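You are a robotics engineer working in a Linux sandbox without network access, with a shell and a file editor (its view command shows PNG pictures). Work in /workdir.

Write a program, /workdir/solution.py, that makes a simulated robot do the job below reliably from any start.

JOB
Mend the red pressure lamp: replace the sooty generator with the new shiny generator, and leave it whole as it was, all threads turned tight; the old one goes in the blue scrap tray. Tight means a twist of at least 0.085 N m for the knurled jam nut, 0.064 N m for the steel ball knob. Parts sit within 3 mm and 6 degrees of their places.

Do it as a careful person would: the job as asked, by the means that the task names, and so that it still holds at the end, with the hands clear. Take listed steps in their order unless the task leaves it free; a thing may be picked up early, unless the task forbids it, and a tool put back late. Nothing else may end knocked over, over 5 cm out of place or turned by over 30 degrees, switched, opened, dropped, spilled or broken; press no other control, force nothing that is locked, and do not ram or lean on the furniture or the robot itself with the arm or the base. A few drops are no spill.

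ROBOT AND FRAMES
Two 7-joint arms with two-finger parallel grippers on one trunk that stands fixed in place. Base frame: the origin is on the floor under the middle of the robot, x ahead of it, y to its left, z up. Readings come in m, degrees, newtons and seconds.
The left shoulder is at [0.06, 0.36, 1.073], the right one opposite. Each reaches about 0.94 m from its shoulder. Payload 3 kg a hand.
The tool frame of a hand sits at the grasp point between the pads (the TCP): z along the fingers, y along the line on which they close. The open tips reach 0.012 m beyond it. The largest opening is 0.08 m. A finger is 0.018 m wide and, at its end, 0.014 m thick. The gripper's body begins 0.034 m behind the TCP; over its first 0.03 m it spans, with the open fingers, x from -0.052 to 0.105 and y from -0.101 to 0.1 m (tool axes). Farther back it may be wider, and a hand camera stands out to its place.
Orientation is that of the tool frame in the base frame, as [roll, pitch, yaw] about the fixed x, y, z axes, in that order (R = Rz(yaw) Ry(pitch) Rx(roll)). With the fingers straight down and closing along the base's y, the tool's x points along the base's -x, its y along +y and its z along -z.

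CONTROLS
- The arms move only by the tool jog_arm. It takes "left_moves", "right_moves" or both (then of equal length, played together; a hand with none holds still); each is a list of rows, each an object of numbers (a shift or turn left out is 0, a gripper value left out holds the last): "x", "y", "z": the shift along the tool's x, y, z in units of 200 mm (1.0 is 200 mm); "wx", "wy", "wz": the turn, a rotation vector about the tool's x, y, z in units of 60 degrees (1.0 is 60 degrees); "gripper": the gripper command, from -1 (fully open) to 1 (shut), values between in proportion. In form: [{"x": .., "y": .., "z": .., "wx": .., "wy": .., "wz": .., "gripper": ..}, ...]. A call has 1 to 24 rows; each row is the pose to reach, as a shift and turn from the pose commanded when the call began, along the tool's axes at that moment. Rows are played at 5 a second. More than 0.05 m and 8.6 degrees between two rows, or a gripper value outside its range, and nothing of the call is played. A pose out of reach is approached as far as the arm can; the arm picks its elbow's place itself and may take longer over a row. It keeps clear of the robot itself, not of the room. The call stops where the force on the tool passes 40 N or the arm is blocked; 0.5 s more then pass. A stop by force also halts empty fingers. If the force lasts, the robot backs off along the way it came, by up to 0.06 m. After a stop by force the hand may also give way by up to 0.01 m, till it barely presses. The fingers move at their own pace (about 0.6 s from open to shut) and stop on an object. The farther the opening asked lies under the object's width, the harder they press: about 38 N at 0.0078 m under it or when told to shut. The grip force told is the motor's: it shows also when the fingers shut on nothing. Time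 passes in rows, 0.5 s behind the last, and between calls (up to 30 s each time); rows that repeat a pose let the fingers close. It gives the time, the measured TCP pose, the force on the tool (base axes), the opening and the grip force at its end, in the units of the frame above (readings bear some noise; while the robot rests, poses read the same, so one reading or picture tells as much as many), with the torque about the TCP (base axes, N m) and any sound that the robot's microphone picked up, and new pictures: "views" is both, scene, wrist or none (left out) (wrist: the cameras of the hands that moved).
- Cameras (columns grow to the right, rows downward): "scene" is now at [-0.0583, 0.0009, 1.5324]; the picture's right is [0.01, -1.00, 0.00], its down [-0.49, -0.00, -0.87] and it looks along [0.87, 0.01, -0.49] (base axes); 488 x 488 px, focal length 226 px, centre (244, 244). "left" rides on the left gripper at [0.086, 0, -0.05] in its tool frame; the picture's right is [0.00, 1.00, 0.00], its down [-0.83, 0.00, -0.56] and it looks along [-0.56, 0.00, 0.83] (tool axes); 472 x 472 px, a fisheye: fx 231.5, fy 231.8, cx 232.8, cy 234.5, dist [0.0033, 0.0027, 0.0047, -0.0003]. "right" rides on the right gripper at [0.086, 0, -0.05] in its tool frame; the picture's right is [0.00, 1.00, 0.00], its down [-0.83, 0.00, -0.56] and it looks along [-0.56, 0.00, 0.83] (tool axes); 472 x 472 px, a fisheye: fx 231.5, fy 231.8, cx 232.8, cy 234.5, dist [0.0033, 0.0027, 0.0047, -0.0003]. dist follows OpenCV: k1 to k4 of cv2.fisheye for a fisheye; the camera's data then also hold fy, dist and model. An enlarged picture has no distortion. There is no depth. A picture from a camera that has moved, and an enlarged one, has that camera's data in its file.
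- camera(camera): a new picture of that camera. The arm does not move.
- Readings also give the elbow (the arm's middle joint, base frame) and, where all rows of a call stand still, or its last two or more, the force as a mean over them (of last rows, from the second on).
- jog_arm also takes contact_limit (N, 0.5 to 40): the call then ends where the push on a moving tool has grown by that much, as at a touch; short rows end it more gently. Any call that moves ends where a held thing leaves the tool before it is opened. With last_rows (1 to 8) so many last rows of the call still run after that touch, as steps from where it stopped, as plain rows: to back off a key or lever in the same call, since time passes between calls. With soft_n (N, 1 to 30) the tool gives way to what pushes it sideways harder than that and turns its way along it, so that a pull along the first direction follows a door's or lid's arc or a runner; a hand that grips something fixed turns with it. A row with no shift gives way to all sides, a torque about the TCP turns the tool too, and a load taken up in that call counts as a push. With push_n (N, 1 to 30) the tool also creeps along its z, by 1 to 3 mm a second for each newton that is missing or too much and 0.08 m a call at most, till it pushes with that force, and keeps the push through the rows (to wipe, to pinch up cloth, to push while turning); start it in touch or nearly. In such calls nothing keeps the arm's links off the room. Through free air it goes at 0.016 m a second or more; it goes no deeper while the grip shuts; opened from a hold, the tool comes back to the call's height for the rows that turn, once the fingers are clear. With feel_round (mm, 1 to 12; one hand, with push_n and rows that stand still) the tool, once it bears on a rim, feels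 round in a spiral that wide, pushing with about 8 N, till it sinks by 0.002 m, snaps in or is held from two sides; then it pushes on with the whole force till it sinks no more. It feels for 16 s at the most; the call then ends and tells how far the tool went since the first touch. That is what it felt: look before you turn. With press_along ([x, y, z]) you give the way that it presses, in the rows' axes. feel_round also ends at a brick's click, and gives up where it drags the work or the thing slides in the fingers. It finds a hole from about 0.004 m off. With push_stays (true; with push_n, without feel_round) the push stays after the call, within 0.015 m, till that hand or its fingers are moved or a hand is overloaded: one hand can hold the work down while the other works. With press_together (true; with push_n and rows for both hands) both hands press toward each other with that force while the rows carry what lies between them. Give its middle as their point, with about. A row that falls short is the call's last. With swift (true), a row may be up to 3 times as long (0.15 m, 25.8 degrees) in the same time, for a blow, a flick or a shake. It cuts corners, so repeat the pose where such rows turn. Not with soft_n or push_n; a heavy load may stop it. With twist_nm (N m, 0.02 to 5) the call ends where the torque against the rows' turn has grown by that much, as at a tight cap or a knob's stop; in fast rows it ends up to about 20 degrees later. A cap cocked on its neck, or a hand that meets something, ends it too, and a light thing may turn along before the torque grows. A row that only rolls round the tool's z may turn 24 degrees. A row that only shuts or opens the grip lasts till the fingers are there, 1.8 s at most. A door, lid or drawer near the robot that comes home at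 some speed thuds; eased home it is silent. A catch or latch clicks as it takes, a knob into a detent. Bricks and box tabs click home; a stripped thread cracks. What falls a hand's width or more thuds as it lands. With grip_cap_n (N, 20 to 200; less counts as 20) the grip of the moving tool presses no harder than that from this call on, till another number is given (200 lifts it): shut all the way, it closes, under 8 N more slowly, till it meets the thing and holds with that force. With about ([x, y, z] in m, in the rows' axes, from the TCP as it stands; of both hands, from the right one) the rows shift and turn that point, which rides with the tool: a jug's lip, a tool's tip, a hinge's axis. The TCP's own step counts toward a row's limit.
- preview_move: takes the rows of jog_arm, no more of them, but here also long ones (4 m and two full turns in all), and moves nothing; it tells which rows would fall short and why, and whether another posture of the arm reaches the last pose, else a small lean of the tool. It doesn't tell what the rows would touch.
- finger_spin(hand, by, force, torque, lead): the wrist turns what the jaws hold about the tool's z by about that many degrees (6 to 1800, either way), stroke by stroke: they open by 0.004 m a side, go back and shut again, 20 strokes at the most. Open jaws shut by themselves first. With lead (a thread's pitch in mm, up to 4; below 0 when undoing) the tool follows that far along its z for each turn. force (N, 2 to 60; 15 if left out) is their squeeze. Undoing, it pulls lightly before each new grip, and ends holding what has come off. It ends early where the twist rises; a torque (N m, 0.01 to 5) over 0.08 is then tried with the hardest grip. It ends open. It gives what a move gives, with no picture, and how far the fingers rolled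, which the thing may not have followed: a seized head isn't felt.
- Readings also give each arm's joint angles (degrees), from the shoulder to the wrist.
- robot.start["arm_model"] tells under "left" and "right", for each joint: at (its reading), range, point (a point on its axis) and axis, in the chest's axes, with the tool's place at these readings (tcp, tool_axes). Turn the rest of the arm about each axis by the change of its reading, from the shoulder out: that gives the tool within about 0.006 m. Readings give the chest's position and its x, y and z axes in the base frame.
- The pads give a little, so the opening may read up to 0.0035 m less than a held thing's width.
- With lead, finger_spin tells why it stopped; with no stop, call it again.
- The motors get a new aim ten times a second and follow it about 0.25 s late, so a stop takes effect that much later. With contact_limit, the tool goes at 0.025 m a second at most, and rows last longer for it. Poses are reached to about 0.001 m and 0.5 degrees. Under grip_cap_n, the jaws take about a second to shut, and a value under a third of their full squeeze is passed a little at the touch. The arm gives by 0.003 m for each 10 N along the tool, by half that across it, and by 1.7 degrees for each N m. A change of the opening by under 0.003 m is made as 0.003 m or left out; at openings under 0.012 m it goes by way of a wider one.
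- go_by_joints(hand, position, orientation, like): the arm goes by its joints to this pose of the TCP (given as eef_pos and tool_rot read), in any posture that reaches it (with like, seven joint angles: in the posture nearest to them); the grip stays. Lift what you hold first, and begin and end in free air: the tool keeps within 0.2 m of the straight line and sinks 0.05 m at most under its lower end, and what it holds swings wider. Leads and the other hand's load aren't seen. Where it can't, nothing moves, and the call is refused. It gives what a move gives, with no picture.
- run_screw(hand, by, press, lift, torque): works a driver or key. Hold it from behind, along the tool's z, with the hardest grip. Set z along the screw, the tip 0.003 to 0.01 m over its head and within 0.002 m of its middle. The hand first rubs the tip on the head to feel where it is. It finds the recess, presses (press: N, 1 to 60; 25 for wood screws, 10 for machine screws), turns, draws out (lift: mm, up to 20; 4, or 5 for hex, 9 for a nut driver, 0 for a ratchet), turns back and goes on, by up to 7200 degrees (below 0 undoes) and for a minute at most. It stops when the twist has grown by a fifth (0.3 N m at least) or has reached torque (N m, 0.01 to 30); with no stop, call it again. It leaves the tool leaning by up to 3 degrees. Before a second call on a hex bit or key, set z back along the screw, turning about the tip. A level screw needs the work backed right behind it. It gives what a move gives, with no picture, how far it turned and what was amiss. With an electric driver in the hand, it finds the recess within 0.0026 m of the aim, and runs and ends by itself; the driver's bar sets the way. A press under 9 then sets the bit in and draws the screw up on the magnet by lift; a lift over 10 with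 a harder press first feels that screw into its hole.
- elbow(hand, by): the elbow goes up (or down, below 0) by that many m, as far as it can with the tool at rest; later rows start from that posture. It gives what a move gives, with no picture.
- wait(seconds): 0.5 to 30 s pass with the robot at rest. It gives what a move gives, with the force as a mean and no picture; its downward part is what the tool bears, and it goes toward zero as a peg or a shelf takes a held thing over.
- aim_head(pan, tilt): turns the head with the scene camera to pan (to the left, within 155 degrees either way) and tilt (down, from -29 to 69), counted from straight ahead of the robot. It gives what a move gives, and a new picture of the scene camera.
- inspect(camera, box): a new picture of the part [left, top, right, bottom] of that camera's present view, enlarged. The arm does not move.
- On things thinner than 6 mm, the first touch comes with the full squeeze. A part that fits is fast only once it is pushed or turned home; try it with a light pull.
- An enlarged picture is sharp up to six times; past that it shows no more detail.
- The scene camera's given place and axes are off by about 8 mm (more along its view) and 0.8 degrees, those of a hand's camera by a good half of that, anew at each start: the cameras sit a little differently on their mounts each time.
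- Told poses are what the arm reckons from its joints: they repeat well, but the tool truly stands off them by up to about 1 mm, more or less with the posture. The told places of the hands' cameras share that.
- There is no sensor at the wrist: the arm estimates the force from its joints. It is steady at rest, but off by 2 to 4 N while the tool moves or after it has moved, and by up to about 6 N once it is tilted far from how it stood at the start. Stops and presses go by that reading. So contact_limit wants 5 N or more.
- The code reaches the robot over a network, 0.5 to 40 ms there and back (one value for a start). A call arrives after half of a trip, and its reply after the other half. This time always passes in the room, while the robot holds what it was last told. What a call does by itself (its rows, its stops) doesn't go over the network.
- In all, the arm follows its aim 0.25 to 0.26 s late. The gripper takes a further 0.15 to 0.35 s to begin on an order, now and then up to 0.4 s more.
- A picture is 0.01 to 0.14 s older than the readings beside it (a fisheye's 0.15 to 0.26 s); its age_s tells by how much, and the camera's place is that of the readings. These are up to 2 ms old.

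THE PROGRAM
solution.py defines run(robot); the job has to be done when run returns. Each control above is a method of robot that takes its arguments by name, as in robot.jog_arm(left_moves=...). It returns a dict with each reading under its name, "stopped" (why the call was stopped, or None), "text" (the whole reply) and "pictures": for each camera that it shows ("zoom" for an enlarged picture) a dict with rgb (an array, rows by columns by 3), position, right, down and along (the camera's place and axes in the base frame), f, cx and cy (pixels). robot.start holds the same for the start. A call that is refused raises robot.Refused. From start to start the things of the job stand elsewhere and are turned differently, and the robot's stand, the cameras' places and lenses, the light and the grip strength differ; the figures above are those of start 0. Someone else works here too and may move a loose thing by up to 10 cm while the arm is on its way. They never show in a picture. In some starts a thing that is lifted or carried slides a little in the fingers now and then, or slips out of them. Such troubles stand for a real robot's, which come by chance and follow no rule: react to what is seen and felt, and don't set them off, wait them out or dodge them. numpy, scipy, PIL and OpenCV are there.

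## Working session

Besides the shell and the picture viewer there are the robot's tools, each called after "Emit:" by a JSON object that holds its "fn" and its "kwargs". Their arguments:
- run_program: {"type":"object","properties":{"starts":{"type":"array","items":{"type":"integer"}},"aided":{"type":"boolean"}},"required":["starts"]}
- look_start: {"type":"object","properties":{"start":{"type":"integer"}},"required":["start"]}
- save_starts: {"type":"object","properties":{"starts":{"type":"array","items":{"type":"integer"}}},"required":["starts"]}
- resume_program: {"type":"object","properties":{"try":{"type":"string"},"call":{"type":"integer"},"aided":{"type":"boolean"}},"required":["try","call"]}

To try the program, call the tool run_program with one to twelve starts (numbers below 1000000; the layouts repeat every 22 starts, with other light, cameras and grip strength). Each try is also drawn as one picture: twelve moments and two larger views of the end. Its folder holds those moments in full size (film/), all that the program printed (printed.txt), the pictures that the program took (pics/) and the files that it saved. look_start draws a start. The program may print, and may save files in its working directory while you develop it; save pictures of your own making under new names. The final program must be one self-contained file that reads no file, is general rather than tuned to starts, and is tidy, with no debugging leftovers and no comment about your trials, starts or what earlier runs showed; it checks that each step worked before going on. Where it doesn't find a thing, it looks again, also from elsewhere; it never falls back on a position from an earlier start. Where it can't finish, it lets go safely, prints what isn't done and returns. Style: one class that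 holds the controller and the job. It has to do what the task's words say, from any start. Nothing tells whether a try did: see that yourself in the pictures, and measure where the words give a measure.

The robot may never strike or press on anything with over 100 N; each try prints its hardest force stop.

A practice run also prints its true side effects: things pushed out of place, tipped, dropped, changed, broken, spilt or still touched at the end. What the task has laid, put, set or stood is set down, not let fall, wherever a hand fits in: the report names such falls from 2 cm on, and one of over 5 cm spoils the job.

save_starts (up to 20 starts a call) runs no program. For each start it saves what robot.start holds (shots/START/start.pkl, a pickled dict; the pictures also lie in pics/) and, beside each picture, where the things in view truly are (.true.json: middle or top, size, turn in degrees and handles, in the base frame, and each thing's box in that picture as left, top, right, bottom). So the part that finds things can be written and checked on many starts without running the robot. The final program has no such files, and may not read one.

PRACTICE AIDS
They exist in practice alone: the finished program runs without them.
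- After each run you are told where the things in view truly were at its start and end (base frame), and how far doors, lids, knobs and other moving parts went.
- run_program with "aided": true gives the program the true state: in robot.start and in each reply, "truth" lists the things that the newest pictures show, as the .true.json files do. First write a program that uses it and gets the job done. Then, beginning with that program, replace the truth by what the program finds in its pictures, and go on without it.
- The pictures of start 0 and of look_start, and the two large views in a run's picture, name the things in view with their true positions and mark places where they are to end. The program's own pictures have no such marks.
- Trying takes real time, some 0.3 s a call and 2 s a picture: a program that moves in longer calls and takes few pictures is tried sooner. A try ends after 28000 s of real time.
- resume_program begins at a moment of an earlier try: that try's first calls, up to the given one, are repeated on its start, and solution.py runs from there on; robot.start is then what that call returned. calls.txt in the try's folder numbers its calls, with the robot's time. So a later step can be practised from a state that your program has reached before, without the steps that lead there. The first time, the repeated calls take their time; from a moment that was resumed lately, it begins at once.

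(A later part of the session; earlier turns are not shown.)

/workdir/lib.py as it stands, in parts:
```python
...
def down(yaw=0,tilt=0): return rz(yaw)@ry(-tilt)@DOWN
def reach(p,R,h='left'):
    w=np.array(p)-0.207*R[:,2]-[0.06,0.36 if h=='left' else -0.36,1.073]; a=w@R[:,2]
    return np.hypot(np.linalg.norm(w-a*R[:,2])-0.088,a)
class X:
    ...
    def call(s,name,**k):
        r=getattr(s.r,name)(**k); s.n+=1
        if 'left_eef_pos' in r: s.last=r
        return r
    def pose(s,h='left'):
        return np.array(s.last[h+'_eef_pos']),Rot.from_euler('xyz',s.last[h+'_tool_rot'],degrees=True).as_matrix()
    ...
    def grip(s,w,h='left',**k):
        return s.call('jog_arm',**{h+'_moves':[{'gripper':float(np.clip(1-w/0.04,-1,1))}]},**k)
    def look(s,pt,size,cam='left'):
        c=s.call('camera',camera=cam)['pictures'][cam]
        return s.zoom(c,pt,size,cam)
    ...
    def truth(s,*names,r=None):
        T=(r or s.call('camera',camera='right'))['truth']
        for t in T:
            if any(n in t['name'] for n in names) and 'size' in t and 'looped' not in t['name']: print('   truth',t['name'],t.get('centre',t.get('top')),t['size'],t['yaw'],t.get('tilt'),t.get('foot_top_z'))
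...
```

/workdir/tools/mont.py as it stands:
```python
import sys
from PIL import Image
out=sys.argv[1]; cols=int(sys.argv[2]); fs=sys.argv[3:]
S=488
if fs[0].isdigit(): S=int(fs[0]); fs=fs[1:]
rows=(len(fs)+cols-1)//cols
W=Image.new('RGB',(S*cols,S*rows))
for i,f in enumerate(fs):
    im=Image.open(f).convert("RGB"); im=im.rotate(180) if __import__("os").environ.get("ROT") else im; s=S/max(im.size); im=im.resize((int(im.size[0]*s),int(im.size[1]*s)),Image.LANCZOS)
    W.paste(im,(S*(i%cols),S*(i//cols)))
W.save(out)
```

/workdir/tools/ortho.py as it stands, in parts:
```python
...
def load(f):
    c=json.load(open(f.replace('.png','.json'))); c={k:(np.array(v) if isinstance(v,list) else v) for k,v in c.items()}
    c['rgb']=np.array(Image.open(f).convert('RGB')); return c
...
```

View /tmp/a.png

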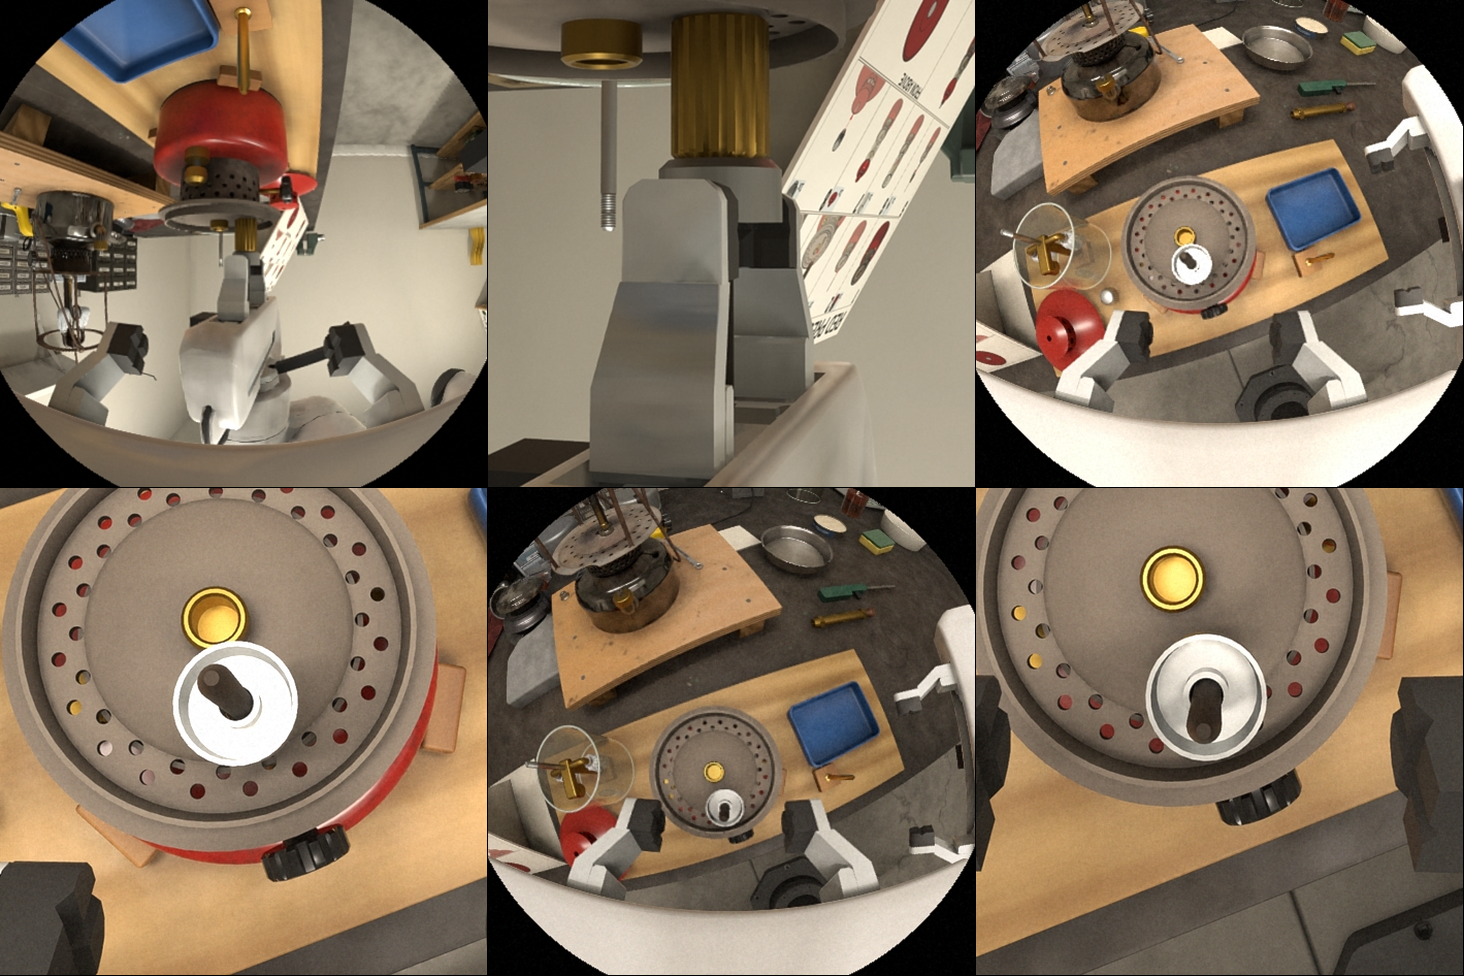

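```bash
cd /workdir; python3 - <<'EOF'
import pickle,numpy as np
s=pickle.load(open('shots/2/start.pkl','rb'))
print(s.keys())
import pprint; pprint.pprint(s['arm_model']['left'])
EOF
cat > solution.py <<'EOF'
import sys; sys.path.insert(0,'/workdir')
from lib import *
def run(robot):
    x=X(robot)
    cp,cR=x.pose()
    def go(p,R,tag,step=0.04,ang=8,hold=0,**k):
        nonlocal cp,cR
        p=np.array(p,float)
        d=cR.T@(p-cp); w=Rot.from_matrix(cR.T@R).as_rotvec(degrees=True)
        n=max(1,int(np.ceil(max(np.linalg.norm(d)/step,np.linalg.norm(w)/ang))))
        rows=[dict(zip(['x','y','z','wx','wy','wz'],[*map(float,d*i/n/.2),*map(float,w*i/n/60)])) for i in range(1,n+1)]
        rows+=[rows[-1]]*hold
        r=x.call('jog_arm',left_moves=rows,**k); cp,cR=p,R
        rep(tag)
    def rep(tag):
        p,R=x.pose()
        print(tag,x.last['time_s'],'err mm',np.round((p-cp)*1000,1),'rot',np.round(Rot.from_matrix(R@cR.T).as_rotvec(degrees=True),2),'F',x.last['left_ft_force'],x.last['left_moment'],x.last['left_joint angles'])
    P=np.array([0.62,0.15,1.2])
    go(P,down(0),'big')
    x.call('wait',seconds=1); rep('wait')
    x.call('wait',seconds=2); rep('wait')
    for i in range(3): go(P,down(0),'null')
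    for i in range(6): go(P+[0.0005*(i+1),0,0],down(0),'x+.5')
    for i in range(4): go(P+[0.003,0,-0.01*(i+1)],down(0),'z-10')
    for i in range(4): go(P+[0.003,0,-0.04+0.01*(i+1)],down(0),'z+10')
    for i in range(3):
        go(P+[0,0.05,0],down(0),'y+50')
        go(P,down(0),'y-50')
    for i in range(2):
        go(P+[0,0.05,0],down(0),'y+50 slow',step=0.01)
        go(P,down(0),'y-50 slow',step=0.01)
    for i in range(2):
        go(P+[0,0.05,0],down(0),'y+50 hold',hold=3)
        go(P,down(0),'y-50 hold',hold=3)
    go(P,down(40,30),'rot')
    x.call('wait',seconds=1); rep('wait')
    go(P,down(0),'rot back')
    x.call('wait',seconds=1); rep('wait')
EOF
```

```text
dict_keys(['stopped', 'text', 'time_s', 'left_eef_pos', 'left_tool_rot', 'left_ft_force', 'left_moment', 'left_opening', 'left_gripper_force', 'left_joint angles', 'left_elbow', 'right_eef_pos', 'right_tool_rot', 'right_ft_force', 'right_moment', 'right_opening', 'right_gripper_force', 'right_joint angles', 'right_elbow', 'chest position', 'chest axes', 'pictures', 'arm_model'])
{'at': [4.04, -23.11, 3.28, 109.27, 1.31, 93.76, 7.17],
 'axis': [[0.0, 0.0, -1.0],
          [0.0704, 0.9975, 0.0],
          [0.3915, -0.0276, -0.9197],
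          [0.1227, 0.9922, 0.0224],
          [-0.9901, 0.124, -0.0663],
          [0.1243, 0.9922, -0.0003],
          [-0.0008, 0.0004, 1.0]],
 'point': [[0.06, 0.36, 0.0],
           [0.06, 0.36, 0.0],
           [-0.0637, 0.3687, 0.2906],
           [0.0115, 0.3587, 0.323],
           [0.386, 0.3099, 0.4307],
           [0.386, 0.3099, 0.4307],
           [0.4734, 0.2989, 0.3238]],
 'range': [[-164.0, 164.0],
           [-99.0, 99.0],
           [-164.0, 164.0],
           [6.0, 174.0],
           [-164.0, 164.0],
           [-33.0, 179.0],
           [-209.0, 119.0]],
 'slides': [False, False, False, False, False, False, False],
 'tcp': [0.4735, 0.2989, 0.2238],
 'tool_axes': [[-1.0, -0.0005, -0.0008],
               [-0.0005, 1.0, -0.0004],
               [0.0008, -0.0004, -1.0]]}
```

Emit:
{"fn": "run_program", "kwargs": {"starts": [2], "aided": true}}

```text
start 2: the program ran to its end; ended at 43 s after 38 calls; force stops 0; side effects: none; picture: runs/019_start2/film.png
truly, at the start (base frame, m): shiny generator middle [0.695, -0.025, 0.877], turned -90.0 degrees; preheater cup middle [0.728, 0.11, 0.984], turned -90.0 degrees; dusty glass globe middle [0.755, 0.11, 0.995], turned -90.0 degrees; red enamel hood middle [0.755, 0.11, 1.064], turned -90.0 degrees; knurled jam nut middle [0.728, 0.11, 0.963], turned -90.0 degrees; tarnished burner middle [0.742, 0.11, 1.024], turned -90.0 degrees; steel ball knob middle [0.755, 0.11, 1.103], turned -90.0 degrees; scrap top [0.761, -0.067, 0.836], turned 93.0 degrees
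truly, at the end (base frame, m): shiny generator middle [0.695, -0.025, 0.877], turned -90.0 degrees; preheater cup middle [0.728, 0.11, 0.984], turned -90.0 degrees; dusty glass globe middle [0.755, 0.11, 0.995], turned -90.0 degrees; red enamel hood middle [0.755, 0.11, 1.064], turned -90.0 degrees; knurled jam nut middle [0.728, 0.11, 0.963], turned -90.0 degrees; tarnished burner middle [0.742, 0.11, 1.024], turned -90.0 degrees; steel ball knob middle [0.755, 0.11, 1.103], turned -90.0 degrees; scrap top [0.761, -0.067, 0.836], turned 93.0 degrees; red lamp fount middle [0.754, 0.11, 0.896], turned -90.0 degrees; repair board middle [0.755, 0.11, 0.833], turned -90.0 degrees; filler cap middle [0.963, 0.147, 0.968], turned -90.0 degrees; looped generator tube middle [1.03, 0.146, 1.069], turned -90.0 degrees; blue scrap tray middle [0.761, -0.067, 0.843], turned 93.0 degrees; lantern mantle middle [1.051, 0.131, 1.088], turned -90.0 degrees; lantern mantle middle [1.051, 0.174, 1.089], turned -90.0 degrees
 1.6] [0.03, 0.09, 0.19] [9.4, 7.3, 12.0, 90.6, -1.5, 82.3, 21.5]
y+50 18.6 err mm [-0.2 -0.2  0. ] rot [-0.1 -0.1 -0. ] F [0.0, -1.1, 0.2] [0.35, -0.07, 0.16] [6.5, 3.6, 9.8, 95.2, -0.5, 81.2, 16.3]
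y-50 19.5 err mm [-0.1  0.1  0.3] rot [ 0.1 -0.1  0. ] F [2.7, 1.0, 0.6] [0.1, 0.14, 0.03] [9.4, 6.8, 12.0, 91.1, -1.6, 82.3, 21.6]
y+50 20.4 err mm [ 0.   0.1 -0.2] rot [-0.1  0.  -0. ] F [1.8, 1.2, 2.1] [-0.01, 0.06, 0.02] [6.5, 3.6, 9.7, 95.2, -0.5, 81.2, 16.3]
y-50 21.3 err mm [-0.4  0.2  0.9] rot [ 0.1 -0.1  0. ] F [0.5, -0.7, 0.2] [0.25, 0.1, 0.14] [9.5, 6.7, 12.0, 91.1, -1.6, 82.3, 21.6]
y+50 22.2 err mm [ 0.6 -0.3 -0.1] rot [-0.1  0.  -0. ] F [0.9, 0.3, 1.4] [0.12, 0.01, 0.06] [6.5, 3.7, 9.7, 95.0, -0.5, 81.3, 16.3]
y-50 23.1 err mm [0.  0.4 0.4] rot [ 0.1 -0.1  0. ] F [1.1, 0.7, -1.1] [0.01, 0.14, -0.01] [9.5, 6.8, 11.9, 91.1, -1.6, 82.3, 21.6]
y+50 slow 24.8 err mm [0.3 0.5 0.3] rot [-0.1  0.  -0. ] F [-0.2, 3.4, -0.9] [-0.23, -0.21, 0.07] [6.6, 3.6, 9.6, 95.0, -0.6, 81.3, 16.3]
y-50 slow 26.5 err mm [0.3 0.  0. ] rot [ 0. -0. -0.] F [1.9, 0.5, 0.3] [0.06, -0.08, 0.08] [9.5, 6.8, 11.9, 91.1, -1.5, 82.2, 21.5]
y+50 slow 28.2 err mm [-0.3 -0.1  0.1] rot [-0.1 -0.1  0.1] F [1.0, 1.1, 2.5] [0.12, -0.02, 0.12] [6.7, 3.6, 9.6, 95.1, -0.6, 81.2, 16.4]
y-50 slow 29.9 err mm [-0.4 -0.4  0.2] rot [ 0. -0. -0.] F [0.8, 1.0, 0.2] [-0.01, 0.21, 0.07] [9.6, 6.8, 11.9, 91.1, -1.5, 82.2, 21.6]
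y+50 hold 31.4 err mm [-0.2  0.1  0.1] rot [ 0. -0. -0.] F [1.6, 1.1, 1.7] [0.1, -0.09, 0.04] [6.7, 3.6, 9.6, 95.1, -0.6, 81.3, 16.4]
y-50 hold 32.9 err mm [-0.5  0.1  0.2] rot [ 0. -0. -0.] F [-0.4, -1.3, -0.4] [0.27, -0.1, 0.17] [9.6, 6.6, 11.8, 91.3, -1.4, 82.2, 21.5]
y+50 hold 34.4 err mm [0.4 0.1 0. ] rot [ 0. -0. -0.] F [-0.8, -2.1, -0.1] [0.38, -0.17, 0.09] [6.7, 3.7, 9.5, 95.0, -0.6, 81.3, 16.4]
y-50 hold 35.9 err mm [-0.1 -0.1 -0.2] rot [ 0. -0. -0.] F [-0.7, 2.7, 1.1] [-0.1, -0.23, 0.21] [9.6, 6.7, 11.8, 91.3, -1.4, 82.1, 21.5]
rot 37.8 err mm [-0.4 -0.1  0.5] rot [ 0.06 -0.08  0.2 ] F [0.7, 0.1, 0.6] [0.02, 0.11, 0.13] [13.5, -1.1, 14.4, 106.1, -30.2, 66.1, 78.5]
wait 39.3 err mm [-0.4 -0.1  0.4] rot [0.07 0.06 0.05] F [1.7, 0.2, -0.4] [0.07, 0.16, 0.1] [13.5, -1.2, 14.4, 106.1, -30.1, 66.1, 78.2]
rot back 41.2 err mm [-0.6  0.1  0.1] rot [-0.2 -0.1 -0.3] F [1.8, 0.6, -0.1] [0.14, 0.13, 0.09] [9.8, 6.5, 11.5, 91.5, -1.2, 81.9, 21.0]
wait 42.7 err mm [-0.3  0.2  0. ] rot [-0.1 -0.2 -0.1] F [0.6, 0.3, -0.2] [0.15, -0.02, 0.19] [9.8, 6.6, 11.5, 91.5, -1.2, 81.9, 21.3]
```

```bash
cd /workdir; head -21 runs/019_start2/printed.txt
```

```text
big 1.7 err mm [ 0.2 -0.6  0.2] rot [ 0.1 -0.  -0. ] F [-0.8, 0.9, 1.0] [0.03, -0.17, 0.11] [9.4, 7.0, 12.1, 90.9, -1.6, 82.4, 21.7]
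wait 3.2 err mm [0.  0.2 0.2] rot [ 0. -0. -0.] F [0.1, 1.0, 0.8] [-0.02, 0.0, 0.12] [9.3, 6.7, 12.1, 91.2, -1.4, 82.2, 21.5]
wait 5.7 err mm [0.  0.2 0.1] rot [ 0. -0. -0.] F [0.2, 1.0, 0.7] [-0.01, 0.0, 0.12] [9.3, 6.7, 12.1, 91.2, -1.4, 82.2, 21.5]
null 6.4 err mm [0.  0.2 0.1] rot [ 0. -0. -0.] F [0.2, 1.0, 0.7] [-0.02, 0.0, 0.11] [9.3, 6.7, 12.1, 91.2, -1.4, 82.2, 21.5]
null 7.1 err mm [0.  0.2 0.1] rot [ 0. -0. -0.] F [0.2, 1.1, 0.8] [-0.02, 0.0, 0.12] [9.3, 6.7, 12.1, 91.2, -1.4, 82.2, 21.5]
null 7.8 err mm [0.  0.2 0.1] rot [ 0. -0. -0.] F [0.3, 1.1, 0.7] [-0.02, 0.01, 0.11] [9.3, 6.7, 12.1, 91.2, -1.4, 82.2, 21.5]
x+.5 8.5 err mm [ 0.4 -0.3 -0.1] rot [ 0. -0. -0.] F [0.3, -0.2, 0.2] [0.13, -0.06, 0.12] [9.3, 6.9, 12.1, 91.0, -1.5, 82.2, 21.6]
x+.5 9.2 err mm [-0.5  0.1  0.1] rot [ 0. -0. -0.] F [0.4, 0.3, -0.1] [-0.06, -0.01, 0.0] [9.3, 6.8, 12.1, 91.0, -1.4, 82.2, 21.5]
x+.5 9.9 err mm [0.5 0.1 0.2] rot [ 0. -0. -0.] F [-0.1, -0.2, 0.0] [-0.02, -0.28, 0.07] [9.3, 7.1, 12.1, 90.7, -1.5, 82.3, 21.5]
x+.5 10.6 err mm [-0.1  0.1  0.2] rot [ 0. -0. -0.] F [-0.1, -0.1, -0.1] [-0.03, -0.28, 0.08] [9.3, 7.1, 12.1, 90.7, -1.5, 82.3, 21.5]
x+.5 11.3 err mm [ 0.2 -0.4  0.4] rot [ 0. -0. -0.] F [-0.4, 0.4, 0.2] [-0.06, -0.25, 0.1] [9.3, 7.3, 12.1, 90.5, -1.5, 82.4, 21.6]
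x+.5 12.0 err mm [0.3 0.1 0.3] rot [ 0. -0. -0.] F [0.2, 1.1, -0.1] [-0.03, -0.05, 0.12] [9.3, 7.4, 12.0, 90.4, -1.6, 82.4, 21.5]
z-10 12.8 err mm [0.3 0.2 0.6] rot [ 0.  -0.1 -0. ] F [2.1, -0.4, 0.6] [0.09, 0.25, 0.01] [9.3, 7.2, 12.0, 92.0, -1.5, 80.9, 21.5]
z-10 13.4 err mm [ 0.1  0.1 -0.1] rot [ 0. -0. -0.] F [0.1, -0.4, 0.4] [-0.02, -0.29, 0.14] [9.3, 7.1, 12.0, 93.6, -1.5, 79.4, 21.5]
z-10 14.2 err mm [0.1 0.1 0. ] rot [ 0. -0. -0.] F [-2.2, 0.1, 1.5] [0.04, -0.26, 0.02] [9.3, 7.1, 12.0, 95.1, -1.5, 77.9, 21.5]
z-10 14.8 err mm [ 0.   0.1 -0.5] rot [ 0. -0. -0.] F [-0.3, 1.1, 1.6] [0.02, -0.1, 0.23] [9.3, 7.1, 12.0, 96.6, -1.5, 76.4, 21.5]
z+10 15.6 err mm [0.2 0.  0. ] rot [ 0. -0. -0.] F [3.2, -0.2, 0.5] [0.04, 0.1, 0.26] [9.3, 7.1, 12.0, 95.1, -1.5, 77.9, 21.5]
z+10 16.2 err mm [ 0.4  0.1 -0.2] rot [ 0.  -0.1 -0. ] F [1.9, -1.6, 0.7] [0.23, 0.17, 0.07] [9.3, 7.1, 12.0, 93.7, -1.5, 79.3, 21.5]
z+10 16.9 err mm [0.1 0.  0.4] rot [ 0.  -0.1 -0. ] F [-0.1, 1.2, 1.7] [-0.04, -0.09, 0.02] [9.3, 7.1, 12.0, 92.1, -1.5, 80.8, 21.5]
z+10 17.7 err mm [ 0.1  0.2 -0.3] rot [ 0.  -0.1 -0. ] F [0.2, 0.5, 1.6] [0.03, 0.09, 0.19] [9.4, 7.3, 12.0, 90.6, -1.5, 82.3, 21.5]
y+50 18.6 err mm [-0.2 -0.2  0. ] rot [-0.1 -0.1 -0. ] F [0.0, -1.1, 0.2] [0.35, -0.07, 0.16] [6.5, 3.6, 9.8, 95.2, -0.5, 81.2, 16.3]
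```

```bash
cd /workdir; python3 - <<'EOF'
from lib import *
for L in [(.755,.06),(.755,.11),(.755,.21),(.705,.01),(.655,.01),(.655,.11),(.655,.21)]:
  for t in (45,40):
    print(L,t,[ (y,round(reach([L[0]-.027,L[1],.97],down(180+y,-t)),3),round(reach([L[0]-.027,L[1],1.06],down(180+y,-t)),3)) for y in (-60,-20,20,50,70,90,110)])
EOF
for i in $(seq 0 19); do python3 - <<EOF
import json,glob
T=json.load(open(glob.glob('/workdir/shots/$i/pics/*scene.true.json')[0]))
T=T if isinstance(T,list) else T.get('things',T)
print($i,[(t['name'][:12],t.get('centre')) for t in T if 'fount' in t['name'] or 'tray' in t['name']])
EOF
done
```

```text
(0.755, 0.06) 45 [(-60, np.float64(0.544), np.float64(0.552)), (-20, np.float64(0.524), np.float64(0.529)), (20, np.float64(0.556), np.float64(0.565)), (50, np.float64(0.62), np.float64(0.631)), (70, np.float64(0.673), np.float64(0.686)), (90, np.float64(0.726), np.float64(0.74)), (110, np.float64(0.773), np.float64(0.787))]
(0.755, 0.06) 40 [(-60, np.float64(0.552), np.float64(0.562)), (-20, np.float64(0.532), np.float64(0.54)), (20, np.float64(0.563), np.float64(0.574)), (50, np.float64(0.622), np.float64(0.635)), (70, np.float64(0.67), np.float64(0.684)), (90, np.float64(0.718), np.float64(0.733)), (110, np.float64(0.76), np.float64(0.776))]
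(0.755, 0.11) 45 [(-60, np.float64(0.53), np.float64(0.539)), (-20, np.float64(0.505), np.float64(0.51)), (20, np.float64(0.532), np.float64(0.54)), (50, np.float64(0.592), np.float64(0.604)), (70, np.float64(0.645), np.float64(0.657)), (90, np.float64(0.698), np.float64(0.712)), (110, np.float64(0.746), np.float64(0.761))]
(0.755, 0.11) 40 [(-60, np.float64(0.538), np.float64(0.549)), (-20, np.float64(0.513), np.float64(0.52)), (20, np.float64(0.539), np.float64(0.55)), (50, np.float64(0.595), np.float64(0.608)), (70, np.float64(0.643), np.float64(0.657)), (90, np.float64(0.691), np.float64(0.707)), (110, np.float64(0.735), np.float64(0.751))]
(0.755, 0.21) 45 [(-60, np.float64(0.514), np.float64(0.524)), (-20, np.float64(0.477), np.float64(0.482)), (20, np.float64(0.493), np.float64(0.501)), (50, np.float64(0.545), np.float64(0.557)), (70, np.float64(0.596), np.float64(0.608)), (90, np.float64(0.65), np.float64(0.664)), (110, np.float64(0.7), np.float64(0.715))]
(0.755, 0.21) 40 [(-60, np.float64(0.521), np.float64(0.533)), (-20, np.float64(0.485), np.float64(0.493)), (20, np.float64(0.501), np.float64(0.512)), (50, np.float64(0.55), np.float64(0.563)), (70, np.float64(0.595), np.float64(0.61)), (90, np.float64(0.644), np.float64(0.66)), (110, np.float64(0.691), np.float64(0.707))]
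(0.705, 0.01) 45 [(-60, np.float64(0.516), np.float64(0.524)), (-20, np.float64(0.503), np.float64(0.508)), (20, np.float64(0.544), np.float64(0.553)), (50, np.float64(0.612), np.float64(0.624)), (70, np.float64(0.666), np.float64(0.679)), (90, np.float64(0.718), np.float64(0.732)), (110, np.float64(0.761), np.float64(0.777))]
(0.705, 0.01) 40 [(-60, np.float64(0.524), np.float64(0.534)), (-20, np.float64(0.511), np.float64(0.519)), (20, np.float64(0.55), np.float64(0.562)), (50, np.float64(0.613), np.float64(0.627)), (70, np.float64(0.662), np.float64(0.677)), (90, np.float64(0.709), np.float64(0.725)), (110, np.float64(0.748), np.float64(0.765))]
(0.655, 0.01) 45 [(-60, np.float64(0.471), np.float64(0.479)), (-20, np.float64(0.461), np.float64(0.467)), (20, np.float64(0.505), np.float64(0.516)), (50, np.float64(0.576), np.float64(0.589)), (70, np.float64(0.63), np.float64(0.644)), (90, np.float64(0.681), np.float64(0.696)), (110, np.float64(0.723), np.float64(0.739))]
(0.655, 0.01) 40 [(-60, np.float64(0.479), np.float64(0.49)), (-20, np.float64(0.469), np.float64(0.478)), (20, np.float64(0.511), np.float64(0.524)), (50, np.float64(0.576), np.float64(0.591)), (70, np.float64(0.625), np.float64(0.641)), (90, np.float64(0.671), np.float64(0.688)), (110, np.float64(0.709), np.float64(0.727))]
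(0.655, 0.11) 45 [(-60, np.float64(0.434), np.float64(0.444)), (-20, np.float64(0.413), np.float64(0.418)), (20, np.float64(0.445), np.float64(0.456)), (50, np.float64(0.51), np.float64(0.524)), (70, np.float64(0.564), np.float64(0.579)), (90, np.float64(0.617), np.float64(0.633)), (110, np.float64(0.662), np.float64(0.679))]
(0.655, 0.11) 40 [(-60, np.float64(0.442), np.float64(0.454)), (-20, np.float64(0.42), np.float64(0.43)), (20, np.float64(0.452), np.float64(0.465)), (50, np.float64(0.512), np.float64(0.528)), (70, np.float64(0.56), np.float64(0.577)), (90, np.float64(0.609), np.float64(0.626)), (110, np.float64(0.65), np.float64(0.669))]
(0.655, 0.21) 45 [(-60, np.float64(0.415), np.float64(0.427)), (-20, np.float64(0.38), np.float64(0.386)), (20, np.float64(0.399), np.float64(0.41)), (50, np.float64(0.456), np.float64(0.47)), (70, np.float64(0.507), np.float64(0.523)), (90, np.float64(0.561), np.float64(0.578)), (110, np.float64(0.611), np.float64(0.628))]
(0.655, 0.21) 40 [(-60, np.float64(0.422), np.float64(0.436)), (-20, np.float64(0.387), np.float64(0.398)), (20, np.float64(0.407), np.float64(0.42)), (50, np.float64(0.459), np.float64(0.476)), (70, np.float64(0.506), np.float64(0.524)), (90, np.float64(0.556), np.float64(0.574)), (110, np.float64(0.601), np.float64(0.62))]
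0 []
1 []
2 []
3 []
4 []
5 []
6 []
7 []
8 [('red lamp fou', [0.654, 0.01, 0.896])]
9 []
10 []
11 []
12 []
13 []
14 []
15 []
16 []
17 []
18 []
19 []
```

```bash
cd /workdir; cat >> lib.py <<'EOF'

def up(yaw=0,tilt=45): return down(yaw+180,-tilt)
class Y(X):
    """tracks the commanded pose"""
    def __init__(s,robot):
        X.__init__(s,robot); s.cmd={h:s.pose(h) for h in('left','right')}
    def sync(s,h='left'): s.cmd[h]=s.pose(h)
    def move(s,p=None,R=None,h='left',g=None,step=0.04,ang=8,hold=0,w=None,**k):
        if w is not None: g=float(np.clip(1-w/0.04,-1,1))
        while True:
            p0,R0=s.cmd[h]
            pp=p0 if p is None else np.array(p,float); RR=R0 if R is None else R
            assert reach(pp,RR,h)<0.716,(pp,reach(pp,RR,h))
            d=R0.T@(pp-p0); v=Rot.from_matrix(R0.T@RR).as_rotvec(degrees=True)
            n=max(1,int(np.ceil(max(np.linalg.norm(d)/step,np.linalg.norm(v)/ang))))
            rows=[]
            for i in range(1,min(n,24-hold)+1):
                f=i/n
                row=dict(zip(['x','y','z','wx','wy','wz'],[*map(float,d*f/.2),*map(float,v*f/60)]))
                if g is not None: row['gripper']=g
                rows.append(row)
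            rows+= [rows[-1]]*hold
            r=s.call('jog_arm',**{h+'_moves':rows},**k)
            if r['stopped']:
                q,Q=s.pose(h)
                a=np.r_[d*1000,v]; b=np.r_[R0.T@(q-p0)*1000,Rot.from_matrix(R0.T@Q).as_rotvec(degrees=True)]
                f=float(np.clip(a@b/(a@a),0,f))
            s.cmd[h]=(p0+R0@d*f,R0@Rot.from_rotvec(v*f,degrees=True).as_matrix())
            if n<=24-hold or r['stopped']: return r
            p,R=pp,RR
    def show(s,tag='',h='left'):
        r=s.last; p,R=s.pose(h); cp,cR=s.cmd[h]
        print(s.n,tag,'t',r['time_s'],np.round(p,4),'err',np.round((p-cp)*1000,1),np.round(Rot.from_matrix(R@cR.T).as_rotvec(degrees=True),1),'F',r[h+'_ft_force'],'M',r[h+'_moment'],'op',r[h+'_opening'],r[h+'_gripper_force'],'q',np.round(r[h+'_joint angles']).astype(int).tolist(),(r['stopped'] or '')[:70],[l for l in r['text'].split('\n') if 'heard' in l or 'reach' in l])
EOF
cat > solution.py <<'EOF'
import sys; sys.path.insert(0,'/workdir')
from lib import *
def run(robot):
    x=Y(robot)
    L=np.array([0.7545,0.1105,0]); G=L+[-0.027,0,0]
    x.move([0.60,-0.20,1.10],h='right',g=-1); 
    x.move(G+[0,0,1.06],down(0),w=0.04); x.show()
    x.move(G+[0,0,1.005],down(0)); x.show()
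    x.move(G+[0,0,0.9975],down(0)); x.show()
    x.grip(0,grip_cap_n=20); x.show('grip')
    x.look(G+[0,0,0.99],0.06,'left')
    x.move(G+[0,0,1.005],step=0.002); x.show()
    x.truth('cup','fount',r=x.call('camera',camera='left'))
    x.move(G+[0,0,1.07],step=0.015); x.show()
    x.look(G+[0,0,1.055],0.06,'left')
    x.look(G+[0,0,0.975],0.06,'left')
    C=L+[-0.088,0.06,0]
    x.move(C+[0,0,1.07],down(-90)); x.show()
    x.move(C+[0,0,0.98]); x.show()
    x.look(L+[-0.06,0.135,0.85],0.08,'left')
    x.truth('cup','fount',r=x.call('camera',camera='left'))
EOF
```

```text
(no output)
```

Emit:
{"fn": "resume_program", "kwargs": {"try": "runs/016_start2", "call": 137, "aided": true}}

```text
start 2: the program ran to its end; ended at 379 s after 19 calls; force stops 0; side effects: rl cup is still touched; picture: runs/020_start2/film.png
truly, at the start (base frame, m): shiny generator middle [0.695, -0.025, 0.877], turned -90.0 degrees; preheater cup middle [0.728, 0.11, 0.984], turned -90.0 degrees; dusty glass globe middle [0.755, 0.11, 0.995], turned -90.0 degrees; red enamel hood middle [0.755, 0.11, 1.064], turned -90.0 degrees; knurled jam nut middle [0.728, 0.11, 0.963], turned -90.0 degrees; tarnished burner middle [0.742, 0.11, 1.024], turned -90.0 degrees; steel ball knob middle [0.755, 0.11, 1.103], turned -90.0 degrees; scrap top [0.761, -0.067, 0.836], turned 93.0 degrees
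truly, at the end (base frame, m): shiny generator middle [0.695, -0.025, 0.877], turned -90.0 degrees; preheater cup middle [0.666, 0.169, 0.968], turned -179.0 degrees; dusty glass globe middle [0.81, 0.271, 0.882], turned -10.0 degrees; red enamel hood middle [0.709, 0.33, 0.858], turned -114.0 degrees; knurled jam nut middle [0.728, 0.111, 0.963], turned -89.0 degrees; tarnished burner middle [0.797, 0.269, 0.914], turned -89.0 degrees; steel ball knob middle [0.74, 0.24, 0.843], turned -13.0 degrees; sooty generator middle [0.728, 0.11, 0.989], turned -89.0 degrees; scrap top [0.761, -0.067, 0.836], turned 93.0 degrees; red lamp fount middle [0.754, 0.111, 0.896], turned -89.0 degrees; repair board middle [0.755, 0.11, 0.833], turned -90.0 degrees; blue scrap tray middle [0.761, -0.067, 0.843], turned 93.0 degrees; filler cap middle [0.963, 0.147, 0.968], turned -90.0 degrees; looped generator tube middle [1.03, 0.146, 1.069], turned -90.0 degrees; pressure lantern middle [1.04, 0.15, 1.052], turned -90.0 degrees; lantern mantle middle [1.051, 0.174, 1.089], turned -90.0 degrees
truly, parts that move: generator jam nut turns from 0 (shut) to 1440 (open) degrees: 0 at the start, 0 to 0 on the way, 0 at the end; fuel valve wheel turns from 0 (shut) to 180 (open) degrees: 0 at the start, 0 to 0 on the way, 0 at the end
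2  t 368.7 [0.7274 0.1104 1.0606] err [-0.1 -0.1  0.6] [-0.3  0.2  0. ] F [1.4, -1.8, 1.1] M [0.26, 0.04, -0.01] op 0.0405 0.0 q [14, 31, 9, 76, -4, 73, 23]  []
3  t 369.6 [0.7272 0.1107 1.0063] err [-0.3  0.2  1.3] [-0.3  0.3 -0.1] F [0.8, 1.7, 3.4] M [0.02, 0.15, 0.09] op 0.0405 0.0 q [14, 33, 9, 81, -5, 66, 23]  []
4  t 370.3 [0.7274 0.1107 0.9982] err [-0.1  0.2  0.7] [-0.2  0.3 -0.1] F [0.9, 1.0, 1.1] M [0.05, -0.1, 0.08] op 0.0405 0.0 q [14, 34, 8, 82, -5, 66, 23]  []
5 grip t 371.8 [0.7274 0.1107 0.9982] err [-0.1  0.2  0.7] [-0.2  0.3 -0.1] F [1.0, 0.9, 1.0] M [0.06, -0.08, 0.08] op 0.0254 17.7 q [14, 34, 8, 82, -5, 65, 23]  []
8  t 373.1 [0.7274 0.1107 1.0056] err [-0.1  0.2  0.6] [-0.3  0.3 -0.1] F [-0.7, 0.6, -1.0] M [0.0, -0.24, -0.07] op 0.0254 17.3 q [14, 33, 9, 81, -5, 66, 23]  []
   truth preheater cup [0.728, 0.111, 0.992] [0.026, 0.025, 0.013] -89.0 0 [0.985, 0.998]
   truth red lamp fount [0.754, 0.111, 0.896] [0.14, 0.141, 0.124] -89.0 0 [0.834, 0.958]
10  t 374.6 [0.7277 0.1106 1.0709] err [0.2 0.1 0.9] [-0.3  0.4 -0.1] F [0.9, 0.3, -0.3] M [0.07, 0.05, -0.01] op 0.0254 17.2 q [14, 31, 9, 74, -4, 75, 23]  []
15  t 377.6 [0.6667 0.1709 1.0707] err [0.2 0.4 0.7] [-0.1  0.5  0.1] F [1.0, -1.0, -0.6] M [0.22, 0.11, -0.02] op 0.0254 17.6 q [0, 16, 20, 98, -6, 67, -69]  []
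16  t 378.7 [0.6661 0.1708 0.9816] err [-0.4  0.3  1.6] [-0.1  0.2 -0. ] F [-0.3, -0.5, 1.2] M [0.24, -0.15, -0.18] op 0.0254 18.0 q [0, 21, 19, 105, -8, 56, -68]  []
   truth preheater cup [0.666, 0.169, 0.968] [0.026, 0.025, 0.013] -179.0 0 [0.961, 0.975]
   truth red lamp fount [0.754, 0.111, 0.896] [0.14, 0.141, 0.124] -89.0 0 [0.834, 0.958]
```

```bash
cd /workdir; P=runs/020_start2/pics; python3 tools/mont.py /tmp/a.png 3 $(ls $P/*zoom.png | tail -4) $(ls $P/*left.png | tail -2); tail -3 runs/020_start2/calls.txt
```

```text
154 378.7 s camera
155 378.7 s inspect
156 378.7 s camera
```

View /tmp/a.png

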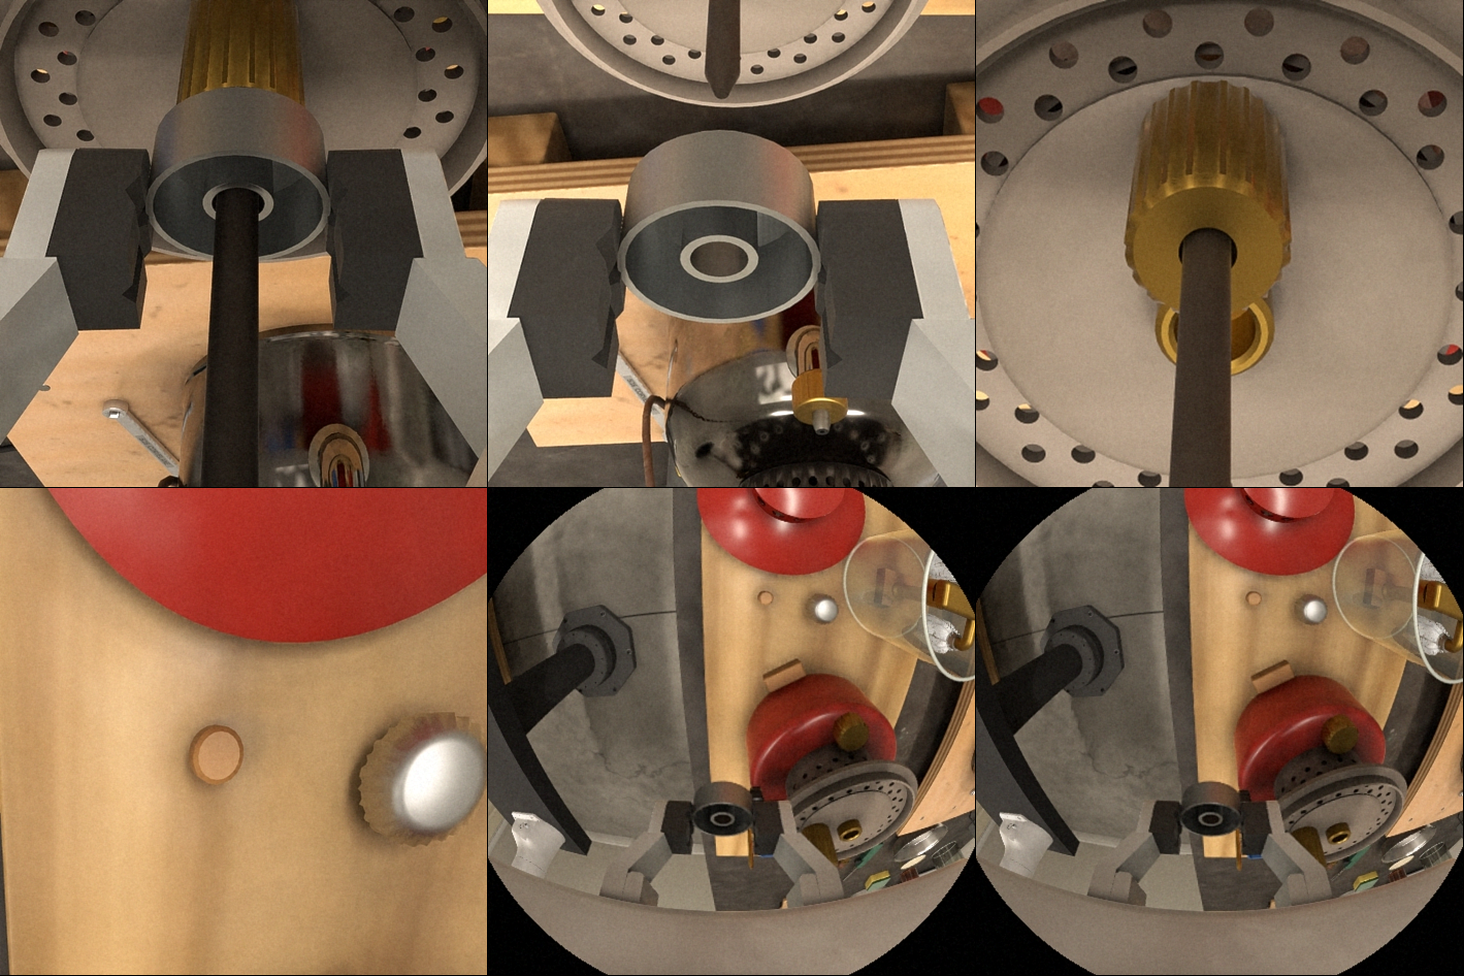

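```bash
cd /workdir; cat > solution.py <<'EOF'
import sys; sys.path.insert(0,'/workdir')
from lib import *
def run(robot):
    x=Y(robot)
    L=np.array([0.7545,0.1105,0]); G=L+[-0.027,0,0]
    C=L+[0.028,0,0]
    x.move(L+[-0.088,0.06,1.07])
    x.move(C+[0,0,1.07],down(0)); x.show()
    x.move(C+[0,0,0.975]); x.show()
    x.move(C+[0,0,0.96],contact_limit=5,step=0.002); x.show()
    x.grip(0.036)
    x.truth('cup','fount',r=x.call('camera',camera='left'))
    x.move(C+[0,0,1.06]); x.show()
    x.move(G+[-0.03,0,1.08],down(-100)); x.show()
    x.move(G+[-0.03,0,1.08],up(30,10)); x.show()
    x.move(G+[-0.02,-0.01,1.04],up(30,45),w=0.034); x.show()
    x.look(G+[0,0,0.98],0.1,'left')
    x.move(G+[0,0,1.0]); x.show()
    x.move(G+[0,0,0.970],contact_limit=6); x.show()
    x.look(G+[0,0,0.98],0.06,'left')
    for yaw in (65,30,-10,30,65,-10,65,-10):
        x.move(R=up(yaw,45),ang=6); x.show(str(yaw))
    x.truth('nut','cup','fount',r=x.call('camera',camera='left'))
EOF
```

```text
(no output)
```

Emit:
{"fn": "resume_program", "kwargs": {"try": "runs/020_start2", "call": 156, "aided": true}}

```text
start 2: the program ran to its end; ended at 416 s after 25 calls; force stops 0; side effects: none; picture: runs/021_start2/film.png
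truly, at the start (base frame, m): shiny generator middle [0.695, -0.025, 0.877], turned -90.0 degrees; preheater cup middle [0.728, 0.11, 0.984], turned -90.0 degrees; dusty glass globe middle [0.755, 0.11, 0.995], turned -90.0 degrees; red enamel hood middle [0.755, 0.11, 1.064], turned -90.0 degrees; knurled jam nut middle [0.728, 0.11, 0.963], turned -90.0 degrees; tarnished burner middle [0.742, 0.11, 1.024], turned -90.0 degrees; steel ball knob middle [0.755, 0.11, 1.103], turned -90.0 degrees; scrap top [0.761, -0.067, 0.836], turned 93.0 degrees
truly, at the end (base frame, m): shiny generator middle [0.695, -0.025, 0.877], turned -90.0 degrees; preheater cup middle [0.783, 0.11, 0.954], turned -89.0 degrees; dusty glass globe middle [0.81, 0.271, 0.882], turned -10.0 degrees; red enamel hood middle [0.709, 0.33, 0.858], turned -114.0 degrees; knurled jam nut middle [0.728, 0.111, 0.963], turned -89.0 degrees; tarnished burner middle [0.797, 0.269, 0.914], turned -89.0 degrees; steel ball knob middle [0.74, 0.24, 0.843], turned -13.0 degrees; sooty generator middle [0.728, 0.11, 0.989], turned -89.0 degrees; scrap top [0.761, -0.067, 0.836], turned 93.0 degrees; red lamp fount middle [0.754, 0.111, 0.896], turned -89.0 degrees; repair board middle [0.755, 0.11, 0.833], turned -90.0 degrees; blue scrap tray middle [0.761, -0.067, 0.843], turned 93.0 degrees; filler cap middle [0.963, 0.147, 0.968], turned -90.0 degrees; pressure lantern middle [1.04, 0.15, 1.052], turned -90.0 degrees; looped generator tube middle [1.03, 0.146, 1.069], turned -90.0 degrees; fuel valve wheel middle [1.054, 0.074, 0.989], turned to 0.0 degrees (shut 0.0, open 180.0)
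truly, parts that move: generator jam nut turns from 0 (shut) to 1440 (open) degrees: 0 at the start, 0 to 0 on the way, 0 at the end; fuel valve wheel turns from 0 (shut) to 180 (open) degrees: 0 at the start, 0 to 0 on the way, 0 at the end
15, -0.21, 0.04] op 0.0365 0.1 q [16, 46, 6, 51, -4, 83, 20]  []
8  t 391.0 [0.6976 0.1103 1.0804] err [ 0.1 -0.2  0.4] [ 0.   0.  -0.5] F [0.6, -0.3, -0.8] M [0.11, -0.07, -0.03] op 0.0365 0.1 q [4, 26, 22, 83, -10, 73, -74]  []
9  t 392.9 [0.6978 0.1093 1.0797] err [ 0.3 -1.2 -0.3] [ 0.1 -0.  -0.2] F [-1.1, 0.1, -0.7] M [0.18, -0.25, 0.02] op 0.0365 0.0 q [1, 23, 27, 91, -20, 65, -117]  []
10  t 394.5 [0.7078 0.0996 1.0398] err [ 0.3 -0.9 -0.2] [-0.2 -0.  -0.1] F [-0.2, -0.4, -1.4] M [0.16, -0.23, 0.23] op 0.0335 0.1 q [14, 20, 16, 104, -64, 48, -81]  []
13  t 395.4 [0.7268 0.1101 1.0005] err [-0.7 -0.4  0.5] [ 0.   0.2 -0.1] F [-0.3, -0.1, 1.8] M [0.01, -0.07, 0.01] op 0.0335 0.1 q [14, 25, 14, 102, -67, 46, -78]  []
14  t 397.1 [0.7265 0.1104 0.9701] err [-1.  -0.1  0.1] [ 0.1  0.3 -0.1] F [-1.2, -1.1, -0.2] M [0.19, -0.19, 0.07] op 0.0335 0.1 q [14, 28, 13, 102, -70, 44, -75]  []
17 65 t 398.9 [0.7267 0.1107 0.9703] err [-0.8  0.2  0.3] [-0.1  0.1  0.2] F [1.4, -0.8, -0.9] M [0.18, -0.08, 0.34] op 0.0335 0.1 q [22, 39, 12, 81, -54, 76, -62]  []
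18 30 t 400.6 [0.7267 0.1103 0.9699] err [-0.8 -0.2 -0.1] [ 0.   0.1 -0. ] F [-1.2, -1.5, -0.3] M [0.3, -0.19, 0.17] op 0.0335 0.1 q [15, 28, 12, 102, -70, 44, -75]  []
19 -10 t 402.6 [0.7268 0.1104 0.9698] err [-0.7 -0.1 -0.2] [ 0.1 -0.1 -0.2] F [0.3, 1.9, -0.4] M [-0.1, 0.01, 0.05] op 0.0335 0.1 q [4, 27, 12, 107, -85, 7, -96]  []
20 30 t 404.5 [0.7273 0.1099 0.9696] err [-0.2 -0.6 -0.4] [-0.2  0.2 -0.1] F [2.6, -2.0, 0.9] M [0.36, 0.23, 0.5] op 0.0335 0.0 q [15, 28, 12, 102, -69, 44, -75]  []
21 65 t 406.2 [0.727 0.11  0.97 ] err [-0.5 -0.5  0. ] [-0.2  0.1 -0.3] F [1.2, -0.5, -0.3] M [0.07, 0.05, 0.27] op 0.0335 0.0 q [21, 39, 13, 82, -55, 76, -61]  []
22 -10 t 409.3 [0.7275 0.1102 0.9703] err [ 0.  -0.3  0.3] [-0.1  0.1 -0.1] F [-0.3, 0.1, -0.6] M [0.26, 0.14, 0.05] op 0.0335 0.1 q [3, 27, 13, 107, -84, 7, -97]  []
23 65 t 412.4 [0.7271 0.1102 0.9698] err [-0.4 -0.3 -0.2] [-0.   0.2  0.1] F [0.3, -1.4, -0.6] M [0.23, -0.02, 0.21] op 0.0335 0.0 q [22, 39, 12, 81, -54, 76, -62]  []
24 -10 t 415.5 [0.7275 0.1094 0.97  ] err [ 0.  -1.1  0. ] [ 0.1 -0.  -0.4] F [0.0, 0.3, 0.0] M [0.06, 0.04, 0.13] op 0.0335 0.1 q [5, 27, 12, 107, -84, 7, -96]  []
   truth preheater cup [0.783, 0.11, 0.954] [0.026, 0.025, 0.013] -89.0 0 [0.947, 0.96]
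   truth knurled jam nut [0.728, 0.111, 0.963] [0.021, 0.021, 0.03] -89.0 0 [0.948, 0.978]
   truth red lamp fount [0.754, 0.111, 0.896] [0.14, 0.141, 0.124] -89.0 0 [0.834, 0.958]
```

```bash
cd /workdir; P=runs/021_start2/pics; python3 tools/mont.py /tmp/a.png 3 $(ls $P/*zoom.png | tail -2) $(ls $P/*left.png | tail -1); tail -3 runs/021_start2/calls.txt; head -8 runs/021_start2/printed.txt
```

```text
179 412.4 s jog_arm
180 415.5 s jog_arm
181 415.5 s camera
2  t 383.0 [0.7826 0.1104 1.069 ] err [ 0.1 -0.1 -1. ] [ 0.2 -0.2 -0.4] F [-2.1, -1.7, 0.6] M [0.24, -0.31, 0.11] op 0.0254 17.8 q [16, 47, 6, 49, -4, 84, 20]  []
3  t 384.1 [0.782  0.1103 0.9743] err [-0.5 -0.2 -0.7] [ 0.1 -0.2 -0.4] F [2.3, -1.1, 0.9] M [0.3, 0.16, 0.05] op 0.0254 17.0 q [16, 47, 6, 63, -5, 70, 21]  []
4  t 385.9 [0.7822 0.1104 0.9677] err [-0.3 -0.1  0. ] [ 0.2 -0.2 -0.4] F [1.1, -1.0, 0.9] M [0.14, -0.03, 0.09] op 0.0254 17.1 q [16, 47, 6, 63, -5, 70, 21] stopped in row 7 (left hand): the force on the tool changed by as much []
   truth preheater cup [0.783, 0.11, 0.954] [0.026, 0.025, 0.013] -89.0 0 [0.947, 0.96]
   truth red lamp fount [0.754, 0.111, 0.896] [0.14, 0.141, 0.124] -89.0 0 [0.834, 0.958]
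7  t 387.9 [0.7821 0.1106 1.0601] err [-0.4  0.1  0.1] [-0.1  0.  -0.1] F [0.3, 1.6, -1.1] M [-0.15, -0.21, 0.04] op 0.0365 0.1 q [16, 46, 6, 51, -4, 83, 20]  []
8  t 391.0 [0.6976 0.1103 1.0804] err [ 0.1 -0.2  0.4] [ 0.   0.  -0.5] F [0.6, -0.3, -0.8] M [0.11, -0.07, -0.03] op 0.0365 0.1 q [4, 26, 22, 83, -10, 73, -74]  []
9  t 392.9 [0.6978 0.1093 1.0797] err [ 0.3 -1.2 -0.3] [ 0.1 -0.  -0.2] F [-1.1, 0.1, -0.7] M [0.18, -0.25, 0.02] op 0.0365 0.0 q [1, 23, 27, 91, -20, 65, -117]  []
```

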